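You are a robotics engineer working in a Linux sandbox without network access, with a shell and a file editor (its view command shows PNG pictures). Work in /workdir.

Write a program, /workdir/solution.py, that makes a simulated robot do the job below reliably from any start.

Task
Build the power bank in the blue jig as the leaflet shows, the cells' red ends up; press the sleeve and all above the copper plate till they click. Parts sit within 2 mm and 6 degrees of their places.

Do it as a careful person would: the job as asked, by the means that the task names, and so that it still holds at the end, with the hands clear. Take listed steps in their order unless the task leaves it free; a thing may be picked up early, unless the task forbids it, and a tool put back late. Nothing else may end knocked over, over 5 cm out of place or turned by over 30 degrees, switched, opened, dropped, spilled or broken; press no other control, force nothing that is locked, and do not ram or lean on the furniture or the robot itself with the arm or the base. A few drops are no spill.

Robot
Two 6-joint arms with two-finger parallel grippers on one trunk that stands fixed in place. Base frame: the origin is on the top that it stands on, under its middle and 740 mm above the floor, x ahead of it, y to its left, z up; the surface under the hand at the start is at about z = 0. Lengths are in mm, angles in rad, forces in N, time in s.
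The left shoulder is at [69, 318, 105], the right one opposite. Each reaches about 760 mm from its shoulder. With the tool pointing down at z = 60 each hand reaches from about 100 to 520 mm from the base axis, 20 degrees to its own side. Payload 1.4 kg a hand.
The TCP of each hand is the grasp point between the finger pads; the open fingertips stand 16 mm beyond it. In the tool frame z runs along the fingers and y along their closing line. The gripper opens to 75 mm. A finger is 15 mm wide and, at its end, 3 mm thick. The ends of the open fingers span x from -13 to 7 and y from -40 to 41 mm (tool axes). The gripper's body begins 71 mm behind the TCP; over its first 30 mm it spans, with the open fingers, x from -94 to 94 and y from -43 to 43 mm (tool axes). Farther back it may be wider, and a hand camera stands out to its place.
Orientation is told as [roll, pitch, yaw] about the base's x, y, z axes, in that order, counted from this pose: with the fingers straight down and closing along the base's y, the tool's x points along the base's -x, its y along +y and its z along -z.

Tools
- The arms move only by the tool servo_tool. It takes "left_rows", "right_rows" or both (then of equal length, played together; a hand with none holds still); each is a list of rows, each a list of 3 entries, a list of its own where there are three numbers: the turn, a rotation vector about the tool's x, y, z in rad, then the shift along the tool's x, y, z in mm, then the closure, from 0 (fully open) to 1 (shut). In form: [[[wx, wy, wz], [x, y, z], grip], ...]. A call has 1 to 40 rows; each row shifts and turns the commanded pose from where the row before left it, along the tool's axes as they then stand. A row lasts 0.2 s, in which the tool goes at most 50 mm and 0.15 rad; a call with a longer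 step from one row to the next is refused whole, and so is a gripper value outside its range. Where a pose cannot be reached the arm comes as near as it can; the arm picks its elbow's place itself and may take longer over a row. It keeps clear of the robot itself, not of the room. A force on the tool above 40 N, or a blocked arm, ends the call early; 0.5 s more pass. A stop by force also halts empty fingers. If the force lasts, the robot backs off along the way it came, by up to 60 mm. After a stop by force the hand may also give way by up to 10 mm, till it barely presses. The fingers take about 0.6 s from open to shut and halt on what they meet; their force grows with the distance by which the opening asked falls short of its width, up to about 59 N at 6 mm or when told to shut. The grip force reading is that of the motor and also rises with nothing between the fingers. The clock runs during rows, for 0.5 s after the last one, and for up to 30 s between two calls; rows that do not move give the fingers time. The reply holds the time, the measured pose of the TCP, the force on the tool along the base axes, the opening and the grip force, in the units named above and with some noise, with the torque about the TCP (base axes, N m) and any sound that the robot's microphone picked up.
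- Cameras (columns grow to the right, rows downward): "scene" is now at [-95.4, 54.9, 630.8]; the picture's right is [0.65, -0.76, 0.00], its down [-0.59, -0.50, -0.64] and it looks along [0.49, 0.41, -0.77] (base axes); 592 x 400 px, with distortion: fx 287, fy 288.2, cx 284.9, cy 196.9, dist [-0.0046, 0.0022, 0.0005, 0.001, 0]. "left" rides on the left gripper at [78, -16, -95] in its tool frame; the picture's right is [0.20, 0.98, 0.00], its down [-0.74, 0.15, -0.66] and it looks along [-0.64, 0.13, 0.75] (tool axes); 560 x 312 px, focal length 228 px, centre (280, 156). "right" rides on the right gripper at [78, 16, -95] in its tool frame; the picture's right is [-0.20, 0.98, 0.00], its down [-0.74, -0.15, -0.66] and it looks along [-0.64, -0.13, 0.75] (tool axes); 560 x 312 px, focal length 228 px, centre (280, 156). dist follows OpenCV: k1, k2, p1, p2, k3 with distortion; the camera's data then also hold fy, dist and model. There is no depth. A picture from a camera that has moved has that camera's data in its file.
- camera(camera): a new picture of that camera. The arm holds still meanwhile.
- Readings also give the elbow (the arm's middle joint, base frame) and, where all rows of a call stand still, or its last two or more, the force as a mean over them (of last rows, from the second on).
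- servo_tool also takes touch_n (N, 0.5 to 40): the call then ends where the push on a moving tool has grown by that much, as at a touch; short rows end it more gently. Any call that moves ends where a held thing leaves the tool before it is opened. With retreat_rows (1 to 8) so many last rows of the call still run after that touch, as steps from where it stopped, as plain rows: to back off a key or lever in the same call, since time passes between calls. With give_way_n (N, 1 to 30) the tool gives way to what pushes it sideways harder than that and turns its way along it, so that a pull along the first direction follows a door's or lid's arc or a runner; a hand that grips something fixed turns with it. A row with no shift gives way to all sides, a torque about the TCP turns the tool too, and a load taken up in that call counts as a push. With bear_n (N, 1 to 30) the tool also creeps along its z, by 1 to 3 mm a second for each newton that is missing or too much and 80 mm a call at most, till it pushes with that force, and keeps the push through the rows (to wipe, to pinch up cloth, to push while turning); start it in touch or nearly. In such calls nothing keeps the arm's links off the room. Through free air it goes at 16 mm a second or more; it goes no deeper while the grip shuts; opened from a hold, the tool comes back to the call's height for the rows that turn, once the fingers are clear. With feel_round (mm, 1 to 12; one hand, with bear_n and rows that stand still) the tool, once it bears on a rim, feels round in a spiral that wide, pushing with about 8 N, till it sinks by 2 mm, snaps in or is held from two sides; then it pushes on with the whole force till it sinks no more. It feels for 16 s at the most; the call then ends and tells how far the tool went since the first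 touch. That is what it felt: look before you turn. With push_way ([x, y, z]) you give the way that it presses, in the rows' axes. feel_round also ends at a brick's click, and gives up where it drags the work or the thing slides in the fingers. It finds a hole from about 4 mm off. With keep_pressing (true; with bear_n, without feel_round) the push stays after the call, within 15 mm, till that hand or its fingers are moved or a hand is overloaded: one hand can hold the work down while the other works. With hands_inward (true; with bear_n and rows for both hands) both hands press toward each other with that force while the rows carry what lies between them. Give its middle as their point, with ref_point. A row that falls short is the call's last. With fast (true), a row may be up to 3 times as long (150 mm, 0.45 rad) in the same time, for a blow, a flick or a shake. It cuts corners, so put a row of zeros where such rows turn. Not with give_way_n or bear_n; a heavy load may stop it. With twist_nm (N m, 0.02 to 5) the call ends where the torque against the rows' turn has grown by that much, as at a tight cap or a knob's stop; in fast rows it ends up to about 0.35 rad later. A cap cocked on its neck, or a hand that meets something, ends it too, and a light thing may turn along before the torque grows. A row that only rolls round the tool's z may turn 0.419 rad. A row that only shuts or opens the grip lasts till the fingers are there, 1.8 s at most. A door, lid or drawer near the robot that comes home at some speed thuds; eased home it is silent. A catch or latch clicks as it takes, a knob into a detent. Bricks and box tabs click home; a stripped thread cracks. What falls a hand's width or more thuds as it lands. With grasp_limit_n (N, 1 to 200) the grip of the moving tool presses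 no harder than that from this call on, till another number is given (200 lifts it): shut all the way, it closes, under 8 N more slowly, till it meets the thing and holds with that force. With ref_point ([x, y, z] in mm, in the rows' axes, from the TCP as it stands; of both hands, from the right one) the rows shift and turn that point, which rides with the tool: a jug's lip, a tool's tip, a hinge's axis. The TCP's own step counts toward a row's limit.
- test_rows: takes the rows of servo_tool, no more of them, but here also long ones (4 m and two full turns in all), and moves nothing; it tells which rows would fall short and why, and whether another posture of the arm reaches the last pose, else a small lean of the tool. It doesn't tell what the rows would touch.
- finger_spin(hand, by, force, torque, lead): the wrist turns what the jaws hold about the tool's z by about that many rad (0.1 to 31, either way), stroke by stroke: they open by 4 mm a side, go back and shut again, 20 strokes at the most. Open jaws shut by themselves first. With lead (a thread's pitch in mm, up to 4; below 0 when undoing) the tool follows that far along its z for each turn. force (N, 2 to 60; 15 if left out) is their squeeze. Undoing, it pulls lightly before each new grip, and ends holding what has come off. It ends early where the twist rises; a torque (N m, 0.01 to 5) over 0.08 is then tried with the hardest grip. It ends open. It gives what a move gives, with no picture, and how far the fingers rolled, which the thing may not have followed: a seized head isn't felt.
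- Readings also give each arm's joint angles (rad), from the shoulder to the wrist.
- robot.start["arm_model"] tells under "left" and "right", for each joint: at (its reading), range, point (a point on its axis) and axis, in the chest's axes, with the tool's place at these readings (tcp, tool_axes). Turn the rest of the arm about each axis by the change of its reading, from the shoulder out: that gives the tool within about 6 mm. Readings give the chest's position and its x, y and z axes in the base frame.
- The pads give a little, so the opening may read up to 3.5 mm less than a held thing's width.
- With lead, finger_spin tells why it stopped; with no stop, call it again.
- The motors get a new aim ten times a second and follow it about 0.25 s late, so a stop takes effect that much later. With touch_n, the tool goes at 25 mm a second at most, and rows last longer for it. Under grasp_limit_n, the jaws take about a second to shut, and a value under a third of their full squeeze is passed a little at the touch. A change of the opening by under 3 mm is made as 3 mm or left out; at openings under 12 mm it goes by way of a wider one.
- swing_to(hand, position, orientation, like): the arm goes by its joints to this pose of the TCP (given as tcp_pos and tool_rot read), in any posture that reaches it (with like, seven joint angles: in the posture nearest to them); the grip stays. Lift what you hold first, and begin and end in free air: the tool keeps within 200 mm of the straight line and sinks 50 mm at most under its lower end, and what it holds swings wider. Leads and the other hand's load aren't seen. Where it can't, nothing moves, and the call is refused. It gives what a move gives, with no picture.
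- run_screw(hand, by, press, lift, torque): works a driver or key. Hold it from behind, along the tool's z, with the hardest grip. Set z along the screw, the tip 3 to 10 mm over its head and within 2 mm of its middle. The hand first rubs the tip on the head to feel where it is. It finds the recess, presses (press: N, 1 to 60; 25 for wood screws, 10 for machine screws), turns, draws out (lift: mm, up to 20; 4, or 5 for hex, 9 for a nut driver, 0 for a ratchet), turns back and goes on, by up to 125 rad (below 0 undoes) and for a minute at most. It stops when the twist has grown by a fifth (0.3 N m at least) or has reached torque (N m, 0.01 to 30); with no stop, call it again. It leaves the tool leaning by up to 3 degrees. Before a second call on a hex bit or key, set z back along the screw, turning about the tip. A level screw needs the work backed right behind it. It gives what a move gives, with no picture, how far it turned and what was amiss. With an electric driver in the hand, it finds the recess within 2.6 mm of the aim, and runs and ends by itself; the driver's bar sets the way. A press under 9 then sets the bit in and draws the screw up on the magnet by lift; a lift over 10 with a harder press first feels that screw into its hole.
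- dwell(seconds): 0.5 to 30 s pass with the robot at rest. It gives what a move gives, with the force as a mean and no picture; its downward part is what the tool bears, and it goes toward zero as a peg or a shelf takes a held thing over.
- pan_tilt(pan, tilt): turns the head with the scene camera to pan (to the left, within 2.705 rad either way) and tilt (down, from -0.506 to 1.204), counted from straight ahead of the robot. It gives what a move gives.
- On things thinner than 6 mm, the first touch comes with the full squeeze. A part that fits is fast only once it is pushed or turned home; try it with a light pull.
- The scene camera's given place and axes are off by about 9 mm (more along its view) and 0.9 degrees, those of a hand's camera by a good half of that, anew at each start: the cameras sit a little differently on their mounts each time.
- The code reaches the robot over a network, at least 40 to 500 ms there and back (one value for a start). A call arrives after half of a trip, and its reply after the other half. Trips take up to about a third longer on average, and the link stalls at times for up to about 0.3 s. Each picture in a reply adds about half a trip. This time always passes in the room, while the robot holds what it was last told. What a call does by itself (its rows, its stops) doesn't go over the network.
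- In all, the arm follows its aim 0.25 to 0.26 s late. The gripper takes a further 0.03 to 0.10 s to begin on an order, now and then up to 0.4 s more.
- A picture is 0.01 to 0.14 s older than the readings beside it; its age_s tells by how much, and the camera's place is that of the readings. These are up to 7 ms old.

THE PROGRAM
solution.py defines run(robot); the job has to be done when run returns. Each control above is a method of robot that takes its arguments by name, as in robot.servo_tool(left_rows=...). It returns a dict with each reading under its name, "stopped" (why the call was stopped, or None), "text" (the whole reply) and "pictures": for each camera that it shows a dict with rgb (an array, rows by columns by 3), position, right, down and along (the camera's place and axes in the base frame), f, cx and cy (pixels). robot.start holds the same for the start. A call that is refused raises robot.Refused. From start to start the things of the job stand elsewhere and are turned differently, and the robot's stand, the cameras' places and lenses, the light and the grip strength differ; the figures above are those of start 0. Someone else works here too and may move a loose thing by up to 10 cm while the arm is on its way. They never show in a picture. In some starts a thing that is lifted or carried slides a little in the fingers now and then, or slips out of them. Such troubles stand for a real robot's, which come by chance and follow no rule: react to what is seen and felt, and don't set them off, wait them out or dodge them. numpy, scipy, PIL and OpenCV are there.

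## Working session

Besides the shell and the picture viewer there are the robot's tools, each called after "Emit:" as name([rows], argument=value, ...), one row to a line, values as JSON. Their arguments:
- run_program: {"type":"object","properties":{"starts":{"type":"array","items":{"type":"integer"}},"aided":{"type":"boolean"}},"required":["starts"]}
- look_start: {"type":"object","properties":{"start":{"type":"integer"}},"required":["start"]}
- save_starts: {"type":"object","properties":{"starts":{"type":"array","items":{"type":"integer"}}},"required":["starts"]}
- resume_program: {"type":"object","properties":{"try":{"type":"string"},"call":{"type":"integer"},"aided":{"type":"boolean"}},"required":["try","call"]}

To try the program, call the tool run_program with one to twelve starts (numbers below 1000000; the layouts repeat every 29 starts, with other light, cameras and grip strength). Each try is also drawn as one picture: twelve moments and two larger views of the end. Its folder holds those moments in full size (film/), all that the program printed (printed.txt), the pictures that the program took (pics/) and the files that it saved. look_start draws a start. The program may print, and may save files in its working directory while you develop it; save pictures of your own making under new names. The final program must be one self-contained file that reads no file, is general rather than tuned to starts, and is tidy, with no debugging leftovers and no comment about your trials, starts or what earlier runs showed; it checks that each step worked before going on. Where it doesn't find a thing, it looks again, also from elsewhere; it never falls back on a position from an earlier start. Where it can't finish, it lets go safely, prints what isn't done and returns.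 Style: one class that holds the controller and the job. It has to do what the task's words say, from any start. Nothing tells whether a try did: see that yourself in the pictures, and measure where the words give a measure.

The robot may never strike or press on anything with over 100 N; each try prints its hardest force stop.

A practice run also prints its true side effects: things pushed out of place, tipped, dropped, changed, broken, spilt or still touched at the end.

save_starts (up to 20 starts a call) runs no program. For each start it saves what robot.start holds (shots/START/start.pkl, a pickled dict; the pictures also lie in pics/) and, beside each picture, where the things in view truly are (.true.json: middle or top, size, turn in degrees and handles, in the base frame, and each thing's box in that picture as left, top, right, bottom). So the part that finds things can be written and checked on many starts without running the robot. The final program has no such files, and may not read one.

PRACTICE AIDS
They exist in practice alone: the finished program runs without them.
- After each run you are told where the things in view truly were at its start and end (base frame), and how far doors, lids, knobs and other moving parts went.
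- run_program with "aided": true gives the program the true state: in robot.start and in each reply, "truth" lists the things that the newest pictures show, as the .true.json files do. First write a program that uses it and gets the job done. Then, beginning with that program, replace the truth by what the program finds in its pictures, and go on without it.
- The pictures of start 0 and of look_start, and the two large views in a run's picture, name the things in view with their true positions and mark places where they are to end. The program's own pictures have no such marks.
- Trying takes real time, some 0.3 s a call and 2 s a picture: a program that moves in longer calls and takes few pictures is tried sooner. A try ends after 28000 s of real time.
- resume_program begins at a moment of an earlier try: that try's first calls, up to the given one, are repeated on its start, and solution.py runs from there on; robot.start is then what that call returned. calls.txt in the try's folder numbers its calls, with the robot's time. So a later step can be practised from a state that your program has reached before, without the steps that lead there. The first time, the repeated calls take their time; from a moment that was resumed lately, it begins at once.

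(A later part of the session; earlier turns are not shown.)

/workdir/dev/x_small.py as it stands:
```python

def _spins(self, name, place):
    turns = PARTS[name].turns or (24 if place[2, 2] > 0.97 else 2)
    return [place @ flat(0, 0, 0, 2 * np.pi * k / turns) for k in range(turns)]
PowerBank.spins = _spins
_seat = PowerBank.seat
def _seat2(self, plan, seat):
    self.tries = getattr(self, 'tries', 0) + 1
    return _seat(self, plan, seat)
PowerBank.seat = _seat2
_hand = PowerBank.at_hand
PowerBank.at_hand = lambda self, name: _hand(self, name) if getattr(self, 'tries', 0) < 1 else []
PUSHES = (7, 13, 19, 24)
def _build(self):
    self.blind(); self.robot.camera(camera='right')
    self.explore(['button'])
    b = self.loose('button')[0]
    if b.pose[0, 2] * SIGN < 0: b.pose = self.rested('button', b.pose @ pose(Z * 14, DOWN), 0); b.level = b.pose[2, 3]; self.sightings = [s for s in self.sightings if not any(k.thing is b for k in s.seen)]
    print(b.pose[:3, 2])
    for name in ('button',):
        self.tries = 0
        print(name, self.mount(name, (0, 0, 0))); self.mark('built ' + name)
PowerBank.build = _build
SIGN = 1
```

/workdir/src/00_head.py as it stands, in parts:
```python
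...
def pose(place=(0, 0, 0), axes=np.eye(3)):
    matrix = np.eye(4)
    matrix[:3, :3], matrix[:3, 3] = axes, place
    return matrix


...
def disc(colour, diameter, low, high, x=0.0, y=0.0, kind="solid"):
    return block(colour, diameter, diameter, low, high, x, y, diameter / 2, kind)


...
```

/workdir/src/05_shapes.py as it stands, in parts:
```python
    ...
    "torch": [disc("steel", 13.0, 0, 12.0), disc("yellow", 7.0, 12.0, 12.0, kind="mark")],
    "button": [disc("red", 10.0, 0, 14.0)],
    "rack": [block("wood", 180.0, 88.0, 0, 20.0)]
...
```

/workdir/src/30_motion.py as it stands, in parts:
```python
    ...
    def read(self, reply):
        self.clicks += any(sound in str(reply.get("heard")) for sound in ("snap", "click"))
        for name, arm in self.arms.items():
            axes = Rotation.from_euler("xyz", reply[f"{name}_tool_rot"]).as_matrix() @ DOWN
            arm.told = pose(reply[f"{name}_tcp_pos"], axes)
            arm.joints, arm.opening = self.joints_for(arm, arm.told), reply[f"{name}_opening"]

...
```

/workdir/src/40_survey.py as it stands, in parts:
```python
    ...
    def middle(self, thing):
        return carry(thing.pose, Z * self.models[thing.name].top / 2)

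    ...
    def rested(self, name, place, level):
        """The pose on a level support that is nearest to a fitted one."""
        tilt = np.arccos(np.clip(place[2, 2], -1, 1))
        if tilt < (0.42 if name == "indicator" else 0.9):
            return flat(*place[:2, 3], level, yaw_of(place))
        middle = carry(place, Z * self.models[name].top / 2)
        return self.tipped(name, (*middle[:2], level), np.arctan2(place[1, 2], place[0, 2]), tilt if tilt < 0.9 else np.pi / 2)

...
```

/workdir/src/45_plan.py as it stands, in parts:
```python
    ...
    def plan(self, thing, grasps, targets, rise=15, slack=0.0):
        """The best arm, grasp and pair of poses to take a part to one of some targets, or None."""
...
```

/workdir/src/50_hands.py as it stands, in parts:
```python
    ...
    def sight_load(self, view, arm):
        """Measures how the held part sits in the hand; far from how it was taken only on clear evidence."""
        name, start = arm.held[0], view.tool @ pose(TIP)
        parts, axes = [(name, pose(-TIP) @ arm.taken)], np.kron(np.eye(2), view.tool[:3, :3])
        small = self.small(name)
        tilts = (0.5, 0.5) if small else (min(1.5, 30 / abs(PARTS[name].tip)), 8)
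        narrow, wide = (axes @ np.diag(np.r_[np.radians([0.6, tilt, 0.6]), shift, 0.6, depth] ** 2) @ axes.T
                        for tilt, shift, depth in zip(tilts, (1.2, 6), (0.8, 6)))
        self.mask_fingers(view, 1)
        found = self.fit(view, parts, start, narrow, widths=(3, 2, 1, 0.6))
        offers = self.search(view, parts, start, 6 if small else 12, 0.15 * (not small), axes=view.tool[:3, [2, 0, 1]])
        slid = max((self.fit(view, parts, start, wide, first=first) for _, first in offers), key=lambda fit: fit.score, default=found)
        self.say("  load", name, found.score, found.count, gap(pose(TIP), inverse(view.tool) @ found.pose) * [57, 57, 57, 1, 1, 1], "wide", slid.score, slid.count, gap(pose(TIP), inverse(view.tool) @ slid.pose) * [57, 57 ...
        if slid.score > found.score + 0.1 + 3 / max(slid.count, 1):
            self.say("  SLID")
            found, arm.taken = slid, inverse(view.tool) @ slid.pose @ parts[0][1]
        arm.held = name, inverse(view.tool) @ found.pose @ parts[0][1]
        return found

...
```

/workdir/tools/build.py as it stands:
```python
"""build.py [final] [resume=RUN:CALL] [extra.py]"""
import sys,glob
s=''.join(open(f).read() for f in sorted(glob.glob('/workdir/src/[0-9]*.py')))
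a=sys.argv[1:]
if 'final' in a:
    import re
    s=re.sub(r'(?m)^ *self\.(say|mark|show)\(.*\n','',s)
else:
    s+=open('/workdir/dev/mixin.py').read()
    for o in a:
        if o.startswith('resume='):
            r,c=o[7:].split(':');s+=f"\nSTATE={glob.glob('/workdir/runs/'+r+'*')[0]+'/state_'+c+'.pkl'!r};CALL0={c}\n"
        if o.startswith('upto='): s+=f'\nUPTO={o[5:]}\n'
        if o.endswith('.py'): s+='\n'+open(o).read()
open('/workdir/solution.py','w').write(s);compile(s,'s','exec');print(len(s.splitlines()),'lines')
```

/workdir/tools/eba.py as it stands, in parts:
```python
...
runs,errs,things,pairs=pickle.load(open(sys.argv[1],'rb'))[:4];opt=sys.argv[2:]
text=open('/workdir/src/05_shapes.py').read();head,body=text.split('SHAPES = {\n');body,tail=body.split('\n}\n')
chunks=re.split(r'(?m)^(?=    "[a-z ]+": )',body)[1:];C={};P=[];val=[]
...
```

```bash
cd /workdir && ls runs | tail -12 && cat runs/022*/log.txt | cut -c1-220 | tail -60 && cat tools/sh.py tools/tr.py
```

```text
016_start31
017_start31
018_start29
018_start31
018_start32
019_start29
019_start30
019_start31
019_start34
020_start29
021_start29
022_start29
  land [ 0.03 -0.2   3.36]
  land [ 0.05 -0.33  3.28]
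   #512 l n=1 {'grasp_limit_n': 55} pos [117.1, 153.7, 14.9] F [2.4, -2.1, 4.2] op 8.4  
   #515 PIC 7 left
  load button 0.81 28 [-0.16 -0.15  0.16  0.95  0.88 -0.45] wide 0.81 28 [-0.09 -0.16  0.09  2.61  0.58 -2.7 ]
  put 0.93
PLAN button left 3.61 [148.67 531.97   0.  ] [ 0.  0. -1.] 27
   #523 PIC 8 left
   #525 PIC 9 left
  sight rack 80 0.81 1.0 0.81 0.73 [-0.04  0.23  0.69  0.48]
  sight button 108 0.72 0.8 0.51 1.0 [ 9.25 -2.62  0.68 -1.66]
  stands 0.49 0.51 1.0 [(0.51, 1.0), (0.25, -0.0), (0.29, 0.0), (0.16, 0.0), (0.49, 1.0), (0.23, 0.0), (0.3, -0.0), (0.1, -0.0)]
  spot button 0.45 1.0 [ 1.81 -1.6  13.14  0.39  1.33 -1.5 ]
   #527 PIC 10 left
  spot button 0.43 1.0 [ 3.22 -0.07  5.51 -0.    2.61 -0.98]
  land [ 0.97 -0.35  0.17]
   #530 l n=1 {'grasp_limit_n': 55} pos [139.6, 544.2, 18.6] F [-0.1, 0.4, 1.2] op 8.4  
   #533 PIC 11 left
  load button 0.79 21 [ 0.75  0.18 -0.01  0.76  1.5   0.46] wide 0.77 18 [-0.43 -0.53 -0.01  0.07  1.22  1.63]
  stack 0.45 1528 [ 0.13  0.31  0.1  -0.37 -1.66 -0.1 ] 0.43 1230 [ 0.2   0.1  -0.15  0.06]
   #535 PIC 12 left
  load button 0.8 22 [ 1.06  0.06 -0.01  0.72  1.39  0.53] wide 0.83 17 [-0.36 -0.56 -0.01 -0.33  1.21  2.07]
  stack 0.43 1490 [ 0.18  0.24  0.12  0.24 -0.88 -0.04] 0.41 1178 [ 0.31  0.02 -0.23  0.04]
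== MARK 535 aimed button cpu 4 wall 88
    touch [-0.24  0.98 -0.94 -2.33]
    rub 8 [-0.41  6.44  2.15 -3.89]
  down 0.0 -1.49
    press 7 [-1.18  0.2  -1.07] [-1.6, -0.4, 7.1] 0
    press 13 [-1.56 -0.01 -1.75] [0.1, -0.1, 14.0] 0
    press 19 [-1.54 -0.31 -2.44] [-0.2, -0.2, 18.4] 0
    press 24 [-1.33 -0.7  -2.83] [-0.3, -0.4, 23.2] 0
  AGAIN button
   #545 PIC 13 left
  load button 0.77 22 [ 1.04 -0.03 -0.03  0.86  1.38  0.41] wide 0.8 16 [-0.08 -0.53 -0.03  0.    0.99  1.68]
  stack 0.38 1489 [ 0.12  0.13  0.62  0.33 -0.7  -0.18] 0.39 1178 [ 0.52  0.02 -0.25  0.08]
== MARK 545 aimed button cpu 5 wall 132
    touch [ 0.15  1.02  0.39 -2.19]
    rub 8 [-0.14  7.8   1.5  -3.04]
  down 0.0 -0.64
    press 7 [-2.43  0.01 -1.81] [-0.3, -0.1, 6.6] 0
    press 13 [-3.11  0.1  -2.21] [2.0, 0.5, 14.2] 0
    press 19 [-2.71 -0.19 -3.11] [0.2, 0.2, 18.3] 0
    press 24 [-2.69 -0.78 -3.69] [1.6, 0.7, 25.3] 0
  AGAIN button
   #555 PIC 14 left
  load button 0.8 22 [ 1.14  0.12 -0.02  0.75  1.43  0.43] wide 0.8 16 [-0.15 -0.58 -0.02 -0.29  1.13  1.96]
  stack 0.36 1484 [ 0.14  0.31  0.56  0.06 -0.89 -0.03] 0.38 1179 [ 0.3   0.24 -0.36  0.11]
== MARK 555 aimed button cpu 5 wall 178
    touch [-0.43 -0.05 -0.5  -2.54]
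  down 0.0 -0.14
    press 7 [ 1.28 -0.35 -2.3 ] [0.4, 0.6, 6.2] 0
    press 13 [ 1.49 -0.43 -3.01] [-0.5, -0.1, 12.3] 0
    press 19 [ 1.97 -1.29 -3.91] [0.9, 1.5, 19.9] 0
    press 24 [ 1.68 -1.29 -4.51] [-2.1, 1.1, 22.9] 0
  AGAIN button
   #566 PIC 15 left
  load button 0.64 15 [ 0.41  0.31 -0.02  0.37  1.14  0.47] wide 0.57 16 [ 0.06 -0.43 -0.03 -0.58  1.17  1.97]
  put -0.65
== MARK 571 built button cpu 5 wall 215
== MARK 571 end cpu 5 wall 215
"""sh.py run n1 n2 ... [crop=x0,y0,x1,y1] [cols=2]: tile show pictures"""
import sys,glob,cv2,numpy as np
import os
if os.path.exists('/workdir/view/a.png'): os.remove('/workdir/view/a.png')
d=glob.glob('/workdir/runs/'+sys.argv[1]+'*')[0];crop=(250,0,900,560);cols=2;sc=1;fs=[]
for a in sys.argv[2:]:
    if a.startswith('crop='): crop=eval(a[5:])
    elif a.startswith('cols='): cols=int(a[5:])
    elif a.startswith('sc='): sc=float(a[3:])
    elif '/' in a: r,n=a.split('/');fs.append(glob.glob('/workdir/runs/'+r+'*')[0]+'/show/%03d.png'%int(n))
    else: fs.append(d+'/show/%03d.png'%int(a))
ims=[cv2.resize(cv2.imread(f)[crop[1]:crop[3],crop[0]:crop[2]],None,fx=sc,fy=sc,interpolation=cv2.INTER_AREA if sc<1 else cv2.INTER_CUBIC) for f in fs];h,w=ims[0].shape[:2]
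M=np.zeros((h*((len(ims)+cols-1)//cols),w*cols,3),np.uint8)
for k,i in enumerate(ims): M[k//cols*h:k//cols*h+h,k%cols*w:k%cols*w+w]=i
cv2.imwrite('/workdir/view/a.png',M)
"""tr.py RUN a b name...: truth of things along calls (only when changed)"""
import pickle,sys,glob,re
d=glob.glob('/workdir/runs/'+sys.argv[1]+'*')[0];L=pickle.load(open(d+'/log.pkl','rb'));a,b=int(sys.argv[2]),int(sys.argv[3]);last=None
m=re.search(r'CALL0=(\d+)',open(d+'/log.txt').read()[:200]);c0=int(m.group(1)) if m else 0
for i,(n,kw,r) in enumerate(L):
    if not a<=i+c0<=b: continue
    s=' | '.join('%s %s z%s t%s y%s'%(t['name'].split()[-1],[int(x) for x in t['centre'][:2]],[int(x) for x in t['foot_top_z']],t['tilt'],t.get('yaw')) for k in sys.argv[4:] for t in r.get('truth') or [] if k in t['name']).replace(', ',',').replace('.0','')
    if s!=last: print(i+c0,n[:5],len(kw.get('left_rows',kw.get('right_rows',[]))),s,r.get('heard') or '')
    last=s
```

```bash
cd /workdir && python tools/sh.py 022 535 545 555 020_start29/$(ls runs/020_start29/show | sed -n 12p | cut -c1-3) crop=400,120,800,480 sc=1.6; ls runs/020_start29/show | tr '\n' ' '; python tools/tr.py 022 528 571 button board
```

```text
500.png 502.png 510.png 512.png 525.png 530.png 532.png 537.png 541.png 545.png 549.png 551.png 561.png 563.png 572.png 580.png 582.png 588.png 590.png 604.png 617.png 632.png 640.png 642.png 648.png 650.png 663.png 666.png 668.png 674.png 676.png 690.png 693.png 695.png 701.png 703.png 711.png 716.png 725.png 528 servo 3 cap [145,530] z[0,14] t0 y171 
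530 servo 1 cap [145,530] z[0,14] t1 y172 
531 servo 10 cap [146,531] z[85,99] t1 y172 
532 servo 9 cap [247,400] z[114,127] t1 y130 
533 camer 0 cap [247,400] z[114,127] t1 y130 | board [261,409] z[92,102] t0 y-90 
534 servo 2 cap [249,394] z[106,120] t1 y129 | board [261,409] z[92,102] t0 y-90 
536 servo 5 cap [250,394] z[97,111] t1 y129 | board [261,409] z[92,102] t0 y-90 
537 servo 16 cap [256,397] z[96,110] t2 y129 | board [265,408] z[92,103] t2 y-89 
538 servo 3 cap [254,397] z[95,109] t2 y129 | board [263,409] z[92,102] t0 y-89 
539 servo 3 cap [254,397] z[95,109] t2 y129 | board [263,408] z[91,102] t0 y-89 
540 servo 3 cap [253,397] z[95,109] t2 y129 | board [263,408] z[91,102] t0 y-89 
541 servo 3 cap [253,397] z[95,109] t1 y129 | board [263,408] z[91,101] t0 y-89 
542 servo 3 cap [253,397] z[96,110] t2 y129 | board [262,408] z[92,102] t0 y-89 
543 servo 2 cap [251,397] z[96,110] t2 y128 | board [261,408] z[92,102] t0 y-89 
544 servo 3 cap [249,395] z[106,120] t1 y129 | board [261,408] z[92,102] t0 y-89 
546 servo 5 cap [250,395] z[97,111] t1 y130 | board [261,408] z[92,102] t0 y-89 
547 servo 16 cap [257,397] z[96,110] t2 y130 | board [267,408] z[92,103] t2 y-89 
548 servo 3 cap [254,397] z[95,109] t1 y130 | board [263,408] z[92,102] t0 y-89 
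550 servo 3 cap [254,397] z[95,109] t1 y130 | board [263,408] z[91,101] t0 y-89 
552 servo 3 cap [254,397] z[96,110] t2 y130 | board [263,408] z[92,102] t0 y-89 
553 servo 2 cap [253,397] z[96,110] t2 y130 | board [263,408] z[92,102] t0 y-89 
554 servo 3 cap [249,395] z[106,120] t1 y130 | board [262,408] z[92,102] t0 y-90 
556 servo 5 cap [249,395] z[97,111] t1 y130 | board [262,408] z[92,102] t0 y-90 
557 servo 3 cap [250,395] z[95,109] t1 y129 | board [262,408] z[92,102] t0 y-90 
558 servo 3 cap [250,394] z[95,109] t1 y129 | board [262,408] z[91,102] t1 y-90 
559 servo 3 cap [251,394] z[95,109] t2 y129 | board [262,407] z[91,102] t1 y-90 
560 servo 3 cap [251,394] z[95,108] t2 y129 | board [262,407] z[91,102] t1 y-90 
561 servo 3 cap [249,394] z[97,111] t2 y129 | board [262,408] z[92,102] t0 y-90 
563 servo 3 cap [250,395] z[107,121] t1 y130 | board [262,408] z[92,102] t0 y-90 
564 servo 3 cap [251,394] z[118,132] t2 y130 | board [262,408] z[92,102] t0 y-90 
565 servo 8 cap [143,531] z[88,102] t1 y171 | board [262,408] z[92,102] t0 y-90 
566 camer 0 cap [143,531] z[88,102] t1 y171 
567 servo 7 cap [144,530] z[10,24] t1 y172 
568 servo 5 cap [144,531] z[0,14] t1 y172 
569 servo 2 cap [144,530] z[0,14] t1 y172 
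570 servo 1 cap [144,531] z[0,14] t0 y172 
```

View /workdir/view/a.png

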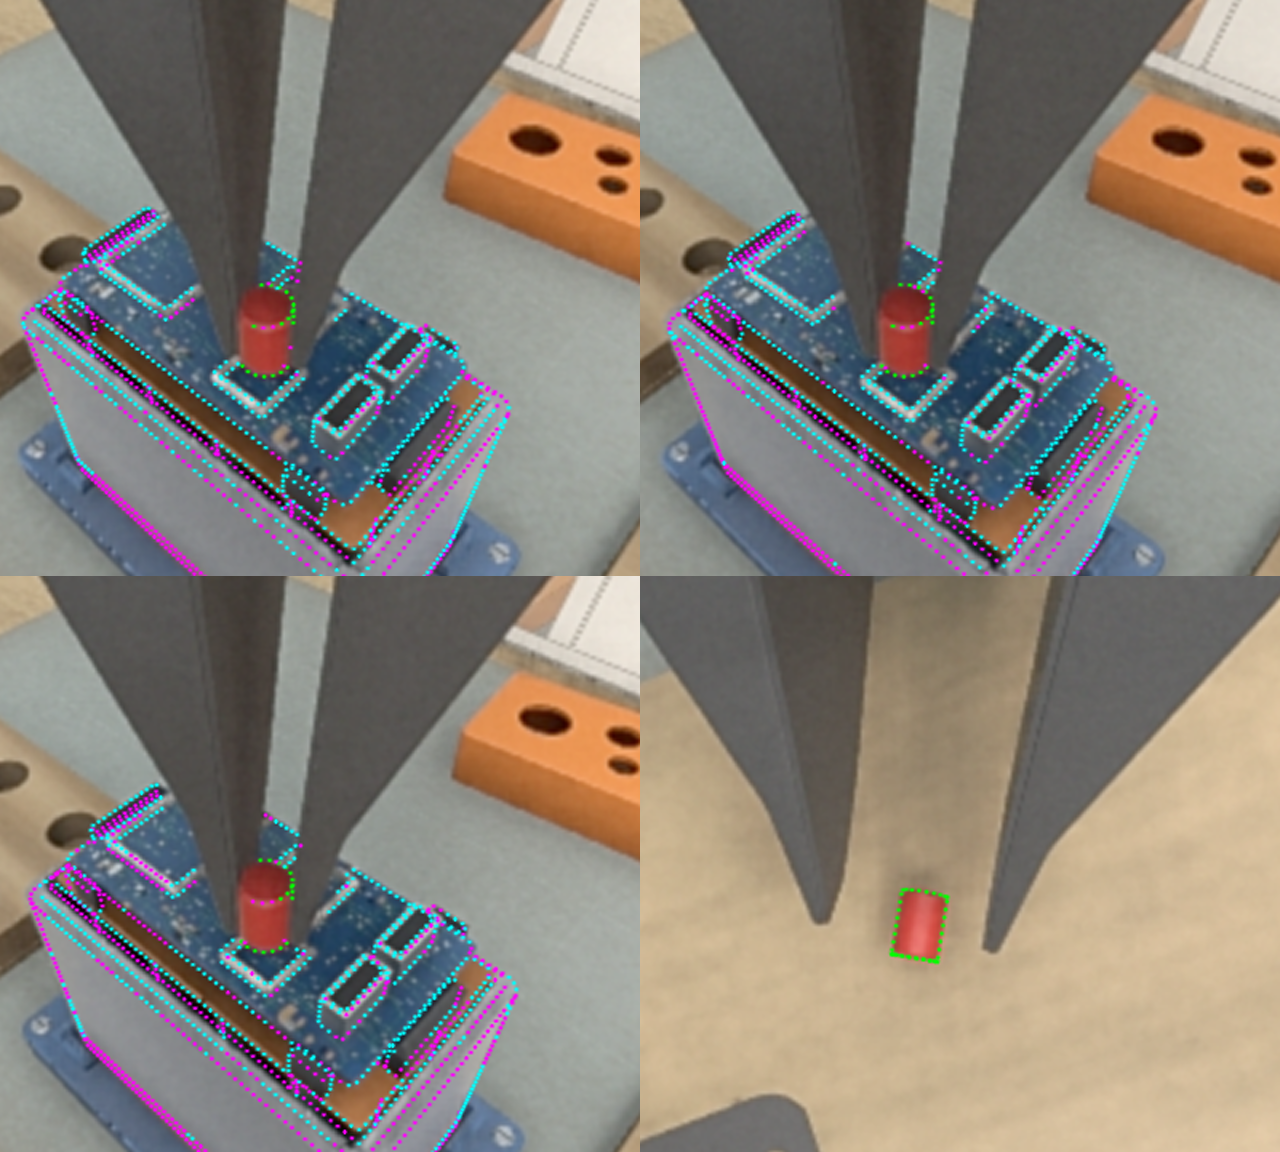

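```bash
cd /workdir && grep -n -E "PLAN|SHIFT|touch|rub|down|press|load|land|MARK|put" runs/020_start29/log.txt | cut -c1-170 | sed -n 1,120p
```

```text
4:PLAN torch left 5.91 [491.79 114.83   0.62] [ 0.14  0.   -0.99] 30
10:  land [ 0.1 -1.1  1.4]
11:  land [ 0.1 -1.1  1.4]
12:  land [ 0.49 -0.42  1.1 ]
15:  load torch 0.8 27 [ 0.43  2.07 -0.07  0.44  0.76  0.44] wide 0.81 27 [ 0.4   2.89 -0.08  0.16  0.8   0.87]
18:  load torch 0.72 27 [ 0.48  2.83 -0.09  0.94  0.47 -0.05] wide 0.73 29 [ 0.59  3.94 -0.12  1.3   0.34 -0.43]
20:== MARK 512 aimed torch cpu 2 wall 30
21:    touch [ 0.16 -0.59 -0.09 -1.3 ]
22:    rub 8 [ 0.06  5.7   0.64 -0.8 ]
23:    rub 8 [ 0.1   5.31  0.72 -0.72]
24:    rub 6 [ 0.06  4.94  1.48 -0.76]
25:    rub 4 [ 0.12  3.74  1.58 -0.84]
26:    rub 0 [ 0.25 -1.07  0.18 -1.02]
27:  down 0.0 1.38
28:    press 7 [-0.78  0.38 -0.86] [-0.1, -1.1, 5.4] 0
30:    press 13 [-0.86  0.67 -2.19] [-0.7, -0.5, 11.3] 1
34:== MARK 525 built torch cpu 3 wall 85
38:SHIFT button [119.53 158.55   4.94] ('left', np.float64(7.198525358155338), array([153.5, 538.6,   5. ]), np.float64(6.123233995736766e-17), array([-0.95,  0.  ,  0.31
48:PLAN button left 4.93 [116.04 163.39   0.73] [-0.14  0.   -0.99] 27
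54:SHIFT button [121.04 156.69   4.  ] ('left', np.float64(10.940876208532263), array([153.5, 538.6,   5. ]), np.float64(6.123233995736766e-17), array([-1.,  0., -0.]))
60:PLAN button left 5.04 [118.66 161.47  -1.  ] [-0.14  0.   -0.99] 27
66:SHIFT button [108.74 166.23   4.  ] ('left', np.float64(9.978877425092731), array([148.78, 532.54,   0.87]), np.float64(0.984807753012208), array([ 0.85,  0.  , -0.53]
74:  land [ 0.24 -0.27  3.4 ]
75:  land [-0.15 -0.56  3.31]
76:  land [ 0.14 -0.36  3.3 ]
77:  land [ 0.14 -0.36  3.3 ]
79:SHIFT button [110.04 166.51   2.78] ('left', np.float64(16.240798499961116), array([148.78, 532.54,   0.87]), np.float64(0.984807753012208), array([ 0.85,  0.  , -0.53
87:  land [0.01 0.12 2.91]
88:  land [-0.09  0.12  2.91]
89:  land [-0.09  0.12  2.81]
90:  land [-0.09  0.12  2.81]
93:  load button 0.84 23 [-0.18 -1.3   0.22  0.68  0.49 -0.2 ] wide 0.91 14 [-0.1  -6.38  0.1   1.69  0.28 -1.99]
94:  put 1.11
95:PLAN button left 3.63 [149.3  532.87   0.  ] [ 0.  0. -1.] 27
102:  land [-0.38  0.16  0.92]
105:  load button 0.0 0 [ 0.  0.  0.  0.  0. -0.] wide 0.92 7 [-0.02 -4.48 -0.    0.04  0.94 -0.34]
109:  load button 0.91 6 [ 0.13  0.13  0.   -0.05  0.19  0.2 ] wide 0.93 7 [ 0.08  1.18  0.   -1.27  0.31  1.78]
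111:== MARK 590 aimed button cpu 11 wall 172
112:    touch [ 0.01  0.87 -0.18 -1.93]
113:    rub 8 [-0.19  5.23  0.14 -3.78]
114:  down 0.0 -1.38
115:    press 7 [-1.43  1.26 -0.89] [1.4, -1.4, 7.9] 0
116:    press 13 [-1.63  1.16 -1.79] [-0.3, -1.0, 13.3] 0
117:    press 19 [-2.41  0.85 -2.49] [-0.5, -0.4, 18.1] 0
118:    press 24 [-2.51  0.73 -3.01] [0.3, -0.3, 24.3] 0
119:    press 28 [-2.61  0.32 -3.94] [-1.3, -1.1, 27.5] 0
120:    press 31 [-3.16  0.3  -6.53] [-2.4, -1.6, 29.0] 0
121:    press 33 [-3.92  0.4  -7.3 ] [1.6, -1.1, 33.8] 0
122:    press 33 [-4.02  0.6  -7.4 ] [0.3, -1.5, 33.8] 0
125:  load button 0.93 6 [0.12 0.22 0.   0.02 0.22 0.12] wide 0.94 7 [ 0.09  1.89 -0.   -1.31  0.27  1.93]
127:== MARK 604 aimed button cpu 12 wall 215
128:    touch [ 0.16  0.69  0.82 -2.55]
129:  down 0.0 -0.15
130:    press 7 [ 0.33  0.21 -2.66] [-0.1, -0.3, 5.5] 0
131:    press 13 [ 0.46  0.31 -3.44] [-0.6, -1.0, 13.5] 0
132:    press 19 [ 0.78  0.2  -4.33] [-0.4, -0.8, 19.7] 0
133:    press 24 [ 0.7   0.5  -4.83] [-0.2, -1.9, 24.0] 0
134:    press 28 [ 1.11 -0.1  -5.24] [-0.8, -0.1, 27.1] 0
135:    press 31 [-0.13 -0.29 -6.89] [-0.3, -1.2, 29.9] 0
136:    press 33 [-0.28  0.02 -8.55] [0.0, -1.1, 31.1] 0
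137:    press 33 [-0.39 -0.1  -8.87] [-0.8, -1.1, 32.2] 0
140:  load button 0.92 6 [ 0.12  0.07  0.   -0.02  0.25  0.2 ] wide 0.94 7 [ 0.07  1.49 -0.   -1.69  0.39  2.35]
142:== MARK 617 aimed button cpu 12 wall 245
143:    touch [-0.07  0.58  0.93 -3.02]
144:  down 0.0 -0.62
145:    press 7 [ 0.02  0.6  -2.5 ] [0.5, 1.0, 6.3] 0
146:    press 13 [-0.25  1.09 -3.41] [0.8, -0.8, 13.5] 0
147:    press 19 [ 0.06  1.36 -4.12] [-1.3, -1.9, 18.1] 0
148:    press 24 [ 0.28  1.36 -4.62] [-1.6, -1.3, 24.0] 0
149:    press 28 [ 0.18  1.15 -5.14] [0.8, -1.0, 27.5] 0
150:    press 31 [-0.45  0.98 -7.37] [-0.7, -0.6, 28.6] 0
151:    press 33 [-0.92  0.85 -8.68] [1.9, -0.3, 33.1] 0
152:    press 33 [-1.21  0.82 -8.62] [-1.1, -0.4, 32.8] 0
155:  load button 0.62 6 [ 0.05 -0.12 -0.   -0.19  0.2   0.13] wide 0.66 7 [ 0.03  0.45 -0.   -1.62  0.22  1.9 ]
156:  put -0.2
157:== MARK 637 built button cpu 12 wall 288
158:PLAN indicator left 3.26 [160.36 453.75   1.31] [ 0.  0. -1.] 37
167:  land [ 0.38 -0.7  -0.78]
170:  load indicator 0.48 69 [ 0.31  1.04 -0.01  0.56  0.66 -0.59] wide 0.5 69 [ 0.24  1.6  -0.01  1.86  0.41 -2.18]
173:  load indicator 0.43 69 [ 0.23  1.36 -0.01  0.69  0.71 -0.69] wide 0.47 69 [ 0.18  1.97 -0.01  2.43  0.39 -2.8 ]
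175:== MARK 650 aimed indicator cpu 14 wall 303
176:    touch [-0.02  0.53  0.13 -1.45]
177:    rub 8 [-0.02  3.97 -0.15 -1.25]
178:    rub 8 [-0.02  4.35 -0.26 -1.38]
179:    rub 6 [-0.02  3.08  0.6  -1.52]
180:    rub 4 [-0.02  2.5   0.08 -1.32]
181:    rub 0 [ 0.2   0.24  0.31 -1.24]
182:  down 0.0 1.16
183:    press 7 [ 0.39  0.   -0.69] [-0.7, 0.0, 7.1] 0
185:    press 13 [ 0.11  0.11 -2.58] [-1.2, 0.2, 12.6] 1
189:== MARK 663 built indicator cpu 14 wall 359
190:PLAN top cap left 6.74 [456.42 402.02  -0.54] [ 0.  0. -1.] 73
197:  land [0.65 0.3  1.17]
200:  load top cap 0.68 348 [ 0.41  0.43 -0.26  0.28  0.33 -0.51] wide 0.69 348 [ 0.35  0.57 -0.2   0.43  0.34 -0.72]
203:  load top cap 0.7 348 [ 0.45  0.55 -0.14  0.37  0.37 -0.63] wide 0.7 348 [ 0.46  0.62 -0.1   0.45  0.36 -0.76]
205:== MARK 676 aimed top cap cpu 16 wall 376
206:    touch [-0.11 -0.94  0.02 -1.19]
207:    rub 8 [-0.42  1.02 -0.38 -0.88]
208:    rub 8 [-0.7   1.3  -0.34 -0.75]
209:    rub 6 [-0.31  0.92 -0.19 -0.88]
210:    rub 4 [-0.2   0.37 -0.02 -1.1 ]
211:    rub 0 [-0.15 -0.59 -0.25 -1.01]
212:  down 0.0 2.59
213:    press 7 [-0.48  1.07 -1.12] [-0.3, 0.3, 6.8] 0
214:    press 13 [-0.48  1.38 -1.82] [-0.2, 0.4, 12.1] 0
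216:    press 19 [-0.67  1.38 -3.13] [-0.6, -1.6, 17.1] 1
220:== MARK 690 built top cap cpu 16 wall 433
221:PLAN port cover left 5.95 [424.61 169.17  15.11] [ 0.  0. -1.] 30
228:  land [-0.47  0.59  0.06]
231:  load port cover 0.81 23 [ 0.    0.4   0.01 -0.44  0.1  -0.73] wide 0.81 23 [ 0.04  1.77 -0.12  1.66 -0.34 -3.39]
234:  load port cover 0.85 22 [ 0.06 -0.06  0.05 -0.68  0.4  -0.54] wide 0.85 22 [ 0.05  0.62  0.02  0.45  0.2  -1.97]
236:== MARK 703 aimed port cover cpu 17 wall 451
237:    touch [ 0.31  0.8  -1.04 -1.44]
238:    rub 8 [-0.12  1.67 -0.55 -2.29]
239:    rub 8 [-0.22  1.79 -0.55 -2.29]
240:    rub 6 [-0.16  1.29 -0.49 -2.32]
241:    rub 4 [-0.21  0.97 -0.52 -2.18]
242:    rub 0 [ 0.02 -0.37 -0.87 -2.25]
243:  down 2.0 3.25
245:  load port cover 0.9 22 [ 0.04 -0.26  0.14 -0.71  0.53 -0.49] wide 0.91 22 [ 0.05  0.06  0.09  0.    0.4  -1.43]
```

```bash
cd /workdir && sort -n /tmp/mem.log | tail -3 | cut -c1-100; free -m; ps aux --sort=-rss | head -5 | cut -c1-150; cat tools/sum.py; sed -n 85,130p src/20_vision.py | head -5; sed -n 88,125p src/20_vision.py >/dev/null; grep -n "def edges_of" -A32 src/20_vision.py
```

```text
               total        used        free      shared  buff/cache   available
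Mem:            3984         301        3723          13         168        3683
Swap:              0           0           0
USER       PID %CPU %MEM    VSZ   RSS TTY      STAT START   TIME COMMAND
root         1  0.3  0.3  67084 14084 ?        S<Ll 06:59   1:17 /process_api --firecracker-init --addr 0.0.0.0:2024 --max-ws-buffer-size 32768 --bloc
agent      446  0.0  0.1   6360  5308 ?        Ss   06:59   0:00 bash /dev/fd/3
agent     7741  0.0  0.1   7112  4220 ?        R    13:11   0:00 ps aux --sort=-rss
"""sum.py RUN...: one line per part"""
import sys,glob,re
for a in sys.argv[1:]:
  for d in sorted(glob.glob('/workdir/runs/'+a+'*')):
    try: T=open(d+'/log.txt').read().split('\n')
    except Exception: continue
    out=[];cur=[];ex=0
    for l in T:
        w=l.split()
        if not w: continue
        k=w[0]
        if k=='explore': ex+=1; continue
        if ex and k in('PLAN','SHIFT','=='): cur.append('ex%d'%ex); ex=0
        if k=='PLAN': cur.append('P'+w[2][0])
        elif k=='SHIFT': cur.append('SHIFT(%s%s)'%(w[1][:4],'-none' if w[-1]=='None' else ''))
        elif k in('RIVAL','GONE','BLOCKED','MISSED','LOST','SLID','AGAIN','Traceback','TAMP','BAD','REGRIP'): cur.append(k)
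        elif k=='rub': cur.append('r')
        elif k=='press': cur.append('p')
        elif k=='check': cur.append('c%s'%w[1])
        elif k.startswith('#') and ('thud' in l): cur.append('THUD'+k)
        elif k.startswith('#') and ('snap' in l): cur.append('snap')
        elif k.startswith('#') and ('left the tool' in l): cur.append('SLIP'+k)
        elif k.startswith('#') and re.search('force (stop|on the)|blocked|out of reach',l): cur.append('STOP'+k)
        elif k=='==' and w[3] in('built','surveyed','end'):
            s=' '.join(cur); s=re.sub(r'((?:\b[rp] )+)',lambda m:m.group(1).replace(' ','')+' ',s+' ')
            out.append('%s@%s: %s'%(' '.join(w[4:w.index('cpu')]) or w[3],w[2],s.strip())); cur=[]
            if w[3]=='end': out.append(' '.join(w[-4:]))
    print(d.split('/')[-1],' | '.join(out), ' '.join(cur))
        corners = FINGER[:, [[1, 3, 0], [1, 4, 0], [2, 4, 0], [2, 3, 0]]] + Y * opening / 2
        return np.array([corners, corners * (1, -1, 1)])

    def finger_edges(self, opening):
        """Edge rows of the open fingers' outline, in the tool frame."""
100:    def edges_of(self, name, place, view):
101-        """Rows of point, tangent, way into the shape, colour, outline flag, layer for its edges."""
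102-        rows = self.finger_edges(view.opening) if name == "fingers" else self.own_edges(name, place, view)
103-        rows[:, :9] = (rows[:, :9].reshape(-1, 3) @ place[:3, :3].T).reshape(-1, 9)
104-        rows[:, :3] += place[:3, 3]
105-        return rows
106-
107-    def own_edges(self, name, place, view):
108-        model, eye = self.models[name], carry(inverse(place), view.pose[:3, 3])
109-        scale = view.f / norm(eye - Z * model.top / 2)
110-        rims = model.rims[::int(max(1, 2.2 / (SPACING * scale)))]
111-        normal = np.c_[rims[:, 2:4], np.zeros(len(rims))]
112-        tangent, tags = np.cross(Z, normal), rims[:, 6:9]
113-        low, high = np.c_[rims[:, :2], rims[:, 4]], np.c_[rims[:, :2], rims[:, 5]]
114-        facing = (unit(eye - high) * normal).sum(1)
115-        wall = facing * (rims[:, 5] - rims[:, 4]) * scale
116-        above, under = eye[2] > rims[:, 5], (eye[2] < 0) & (rims[:, 4] == 0)
117-        upper = np.c_[high, tangent, np.where(above[:, None], -normal, -Z), tags]
118-        upper[(wall > 0) & above, 10] = 0
119-        lower = np.c_[low, tangent, np.where(wall[:, None] > 0, Z, -normal), tags]
120-        lower[(wall > 0) & under, 10] = 0
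121-        rows = [upper[np.where(above, (wall <= 0) | (wall > 2.2), wall > 0)], lower[(wall > 0) | under]]
122-        posts = model.posts
123-        sight = unit(eye[:2] - posts[:, :2])
124-        after, before = (sight * posts[:, 2:4]).sum(1), (sight * posts[:, 9:11]).sum(1)
125-        for post in posts[after * before < 0]:
126-            count = int(max(2, (post[5] - post[4]) * min(1 / SPACING, scale / 2.5)))
127-            inward = np.r_[-post[2:4] - post[9:11], 0]
128-            inward -= unit(np.r_[eye[:2] - post[:2], 0]) * (inward[:2] @ unit(eye[:2] - post[:2]))
129-            levels = post[4] + (post[5] - post[4]) * (np.arange(count) + 0.5) / count
130-            rows.append(np.c_[np.tile(post[:2], (count, 1)), levels,
131-                              np.tile(np.r_[Z, inward, post[6:9]], (count, 1))])
132-        return np.vstack(rows)
```

```bash
cd /workdir && python - <<'E'
p='src/50_hands.py';s=open(p).read()
s=s.replace("rest = self.rested(plan.thing.name, pose(axes=origin[:3, :3]), 0)","rest = pose(-self.middle(Record(name=plan.thing.name, pose=origin)) * (1, 1, 0) - Z * self.level_of(plan.thing.name, origin)) @ origin")
open(p,'w').write(s)
E
python tools/build.py resume=019_start29:494 dev/x_small.py
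```

```text
2194 lines
```

Emit:
resume_program(try="019_start29", call=494, aided=true)

```text
start 29: the program ran to its end; ended at 918 s after 53 calls; force stops 0; side effects: none; picture: runs/023_start29/film.png
truly, at the start (base frame, mm): bottom cap middle [365.0, 407.0, 5.0], turned -87.0 degrees; spring plate middle [271.0, 270.0, 18.0], turned -92.0 degrees; cell frame middle [366.0, 498.0, 38.0], turned 179.0 degrees; round cell middle [440.0, 686.0, 33.0], turned 8.0 degrees; round cell middle [390.0, 658.0, 33.0], turned -31.0 degrees; round cell middle [96.0, 573.0, 33.0], turned 85.0 degrees; round cell middle [151.0, 509.0, 33.0], turned -12.0 degrees; round cell middle [399.0, 610.0, 33.0], turned -20.0 degrees; round cell middle [347.0, 594.0, 33.0], turned 9.0 degrees; round cell middle [120.0, 746.0, 33.0], turned 31.0 degrees; copper contact plate middle [349.0, 267.0, 21.0], turned -92.0 degrees; outer sleeve middle [462.0, 578.0, 33.0], turned -82.0 degrees; charging board middle [427.0, 265.0, 21.0], turned -92.0 degrees; charge indicator middle [159.0, 454.0, 6.0], turned 107.0 degrees; torch module middle [491.0, 117.0, 6.0], turned -108.0 degrees; button cap middle [115.0, 164.0, 5.0], turned -119.0 degrees
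truly, at the end (base frame, mm): bottom cap middle [260.0, 410.0, 17.0], turned -90.0 degrees; round cell middle [249.0, 399.0, 52.0], turned -11.0 degrees; round cell middle [249.0, 378.0, 52.0], turned -55.0 degrees; round cell middle [249.0, 421.0, 52.0], turned 34.0 degrees; round cell middle [249.0, 442.0, 52.0], turned -101.0 degrees; copper contact plate middle [261.0, 409.0, 90.0], turned 90.0 degrees; outer sleeve middle [260.0, 410.0, 52.0], turned -89.0 degrees; charging board middle [261.0, 409.0, 97.0], turned -90.0 degrees; charge indicator middle [159.0, 454.0, 6.0], turned 107.0 degrees; button cap middle [251.0, 398.0, 101.0], turned 144.0 degrees; top cap middle [454.0, 402.0, 13.0], turned -85.0 degrees; circuit parts rest middle [348.0, 232.0, 8.0], turned -92.0 degrees; cell holder middle [260.0, 595.0, 10.0], turned -90.0 degrees; power bank leaflet middle [621.0, 330.0, 133.0], turned -92.0 degrees
[ 0.85 -0.53  0.  ]
button True
```

```bash
cd /workdir && cat runs/023*/log.txt | cut -c1-200 | grep -v sight | tail -42;  python tools/tr.py 023 528 571 button board
```

```text
SHIFT button [108.64 166.49   5.  ] ('left', np.float64(10.105147686859663), array([148.78, 532.54,   0.87]), np.float64(0.984807753012208), array([ 0.85,  0.  , -0.53]))
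   #502 PIC 4 left
   #504 PIC 5 left
  stands 0.76 0.76 1.0 [(0.76, 1.0), (0.75, -1.0), (0.76, 1.0), (0.41, 0.0), (0.76, 1.0), (0.75, -1.0), (0.38, -0.1)]
  spot button 0.76 1.0 [-0.13  0.01  0.04 -1.44  0.36 -1.09]
   #506 PIC 6 left
  spot button 0.75 1.0 [-0.72 -1.65  0.56 -0.21  0.05 -1.02]
  ground 1.05 4.09 -1.0 4.09
  land [-0.76 -0.29  0.54]
   #512 l n=1 {'grasp_limit_n': 55} pos [116.3, 155.7, 17.0] F [-0.7, -0.4, 1.6] op 8.4  
   #515 PIC 7 left
  load button 0.83 25 [ 0.08 -0.17 -0.13 -0.48  0.39  1.01] wide 0.87 26 [ 0.05 -0.28 -0.09 -3.07  0.84  4.49]
  put 1.41
PLAN button left 3.63 [146.32 533.03   0.  ] [ 0.  0. -1.] 27
   #523 PIC 8 left
   #525 PIC 9 left
  stands 0.44 0.44 1.0 [(0.43, 1.0), (0.26, -0.0), (0.05, 0.0), (0.06, 0.0), (0.07, 1.0), (0.27, -0.0), (0.2, 0.0), (0.13, 0.0)]
  spot button 0.48 1.0 [ 2.22 -1.08  7.13  0.45  1.18 -0.86]
   #527 PIC 10 left
  spot button 0.54 1.0 [  3.31   1.01 -10.14  -0.07   2.33  -0.72]
  ground 3.99 3.01 -1.0 3.01
  land [-0.66  0.06 -0.33]
   #533 l n=1 {'grasp_limit_n': 55} pos [139.2, 542.5, 23.0] F [-0.4, 1.1, 0.5] op 8.4  
   #536 PIC 11 left
  load button 0.54 16 [ 0.6   0.24 -0.01  0.51  0.96  0.57] wide 0.85 16 [-0.2  -0.4   0.01 -2.43  1.13  4.79]
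  SLID
  stack 0.44 1536 [ 0.12  0.31  0.15 -0.25 -1.56 -0.18] 0.42 1238 [ 0.28  0.1  -0.19  0.04]
   #538 PIC 12 left
  load button 0.83 16 [-0.11 -0.41 -0.01 -0.11 -0.01  0.24] wide 0.83 16 [-0.14 -0.36 -0.02 -1.33  0.19  1.8 ]
  stack 0.44 1490 [ 0.16  0.22  0.16  0.56 -1.07 -0.07] 0.43 1180 [ 0.3   0.04 -0.19  0.01]
== MARK 538 aimed button cpu 5 wall 99 rss 142
    touch [ 0.01 -0.5  -0.3  -2.43]
    rub 8 [-0.11  6.01  2.78 -5.27]
  down 0.0 -2.87
    press 7 [-2.23  0.97 -1.05] [-1.1, -0.1, 6.1] 0
   #542 l n=3 {} pos [251.9, 405.6, 112.8] F [-0.9, -1.0, 13.6] op 8.4  {'heard': 'snap'}
    press 13 [-3.29  1.06 -2.81] [-0.9, -1.0, 13.6] 1
   #547 PIC 13 left
  stack 0.4 1491 [ 0.13  0.37  0.29 -0.68 -0.98 -0.08] 0.38 1181 [ 0.24  0.15 -0.21  0.04]
  check 0.79 0.79 43 [-0.19 -1.77  0.16  0.36 -0.23 -0.05]
== MARK 547 built button cpu 5 wall 133 rss 142
== MARK 547 end cpu 5 wall 133 rss 142
528 servo 7 cap [146,531] z[0,14] t0 y178 
533 servo 1 cap [145,531] z[0,14] t2 y178 
534 servo 9 cap [146,532] z[83,97] t2 y178 
535 servo 7 cap [252,399] z[110,124] t1 y144 
536 camer 0 cap [252,399] z[110,124] t1 y144 | board [261,409] z[92,102] t0 y-90 
537 servo 1 cap [249,396] z[107,121] t1 y144 | board [261,409] z[92,102] t0 y-90 
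539 servo 5 cap [248,395] z[98,112] t1 y145 | board [261,409] z[92,102] t0 y-90 
540 servo 16 cap [255,398] z[95,109] t1 y144 | board [265,409] z[92,102] t0 y-90 
541 servo 3 cap [252,399] z[95,108] t1 y144 | board [262,410] z[92,102] t0 y-90 
542 servo 3 cap [251,398] z[93,107] t1 y145 | board [261,409] z[92,102] t0 y-90 snap
543 servo 3 cap [252,398] z[94,108] t1 y145 | board [262,409] z[92,102] t1 y-90 
544 servo 2 cap [251,398] z[94,108] t1 y145 | board [261,409] z[92,103] t1 y-90 
545 servo 1 cap [251,398] z[94,107] t0 y144 | board [261,409] z[92,102] t0 y-90 
```

```bash
cd /workdir && python - <<'E'
p='src/05_shapes.py';s=open(p).read()
s=s.replace('disc("red", 10.0, 0, 14.0)','disc("red", 9.7, 0, 13.6)')
open(p,'w').write(s)
p='src/50_hands.py';s=open(p).read()
s=s.replace("zip(tilts, (1.2, 6), (0.8, 6)))","zip(tilts, (1.2, 1.2 if small else 6), (0.8, 6)))")
open(p,'w').write(s)
E
python tools/build.py; pkill -f mem.log; (while true; do free -m | sed -n 2p >> /tmp/mem2.log; sleep 30; done >/dev/null 2>&1 &)
```

```text
2167 lines
```

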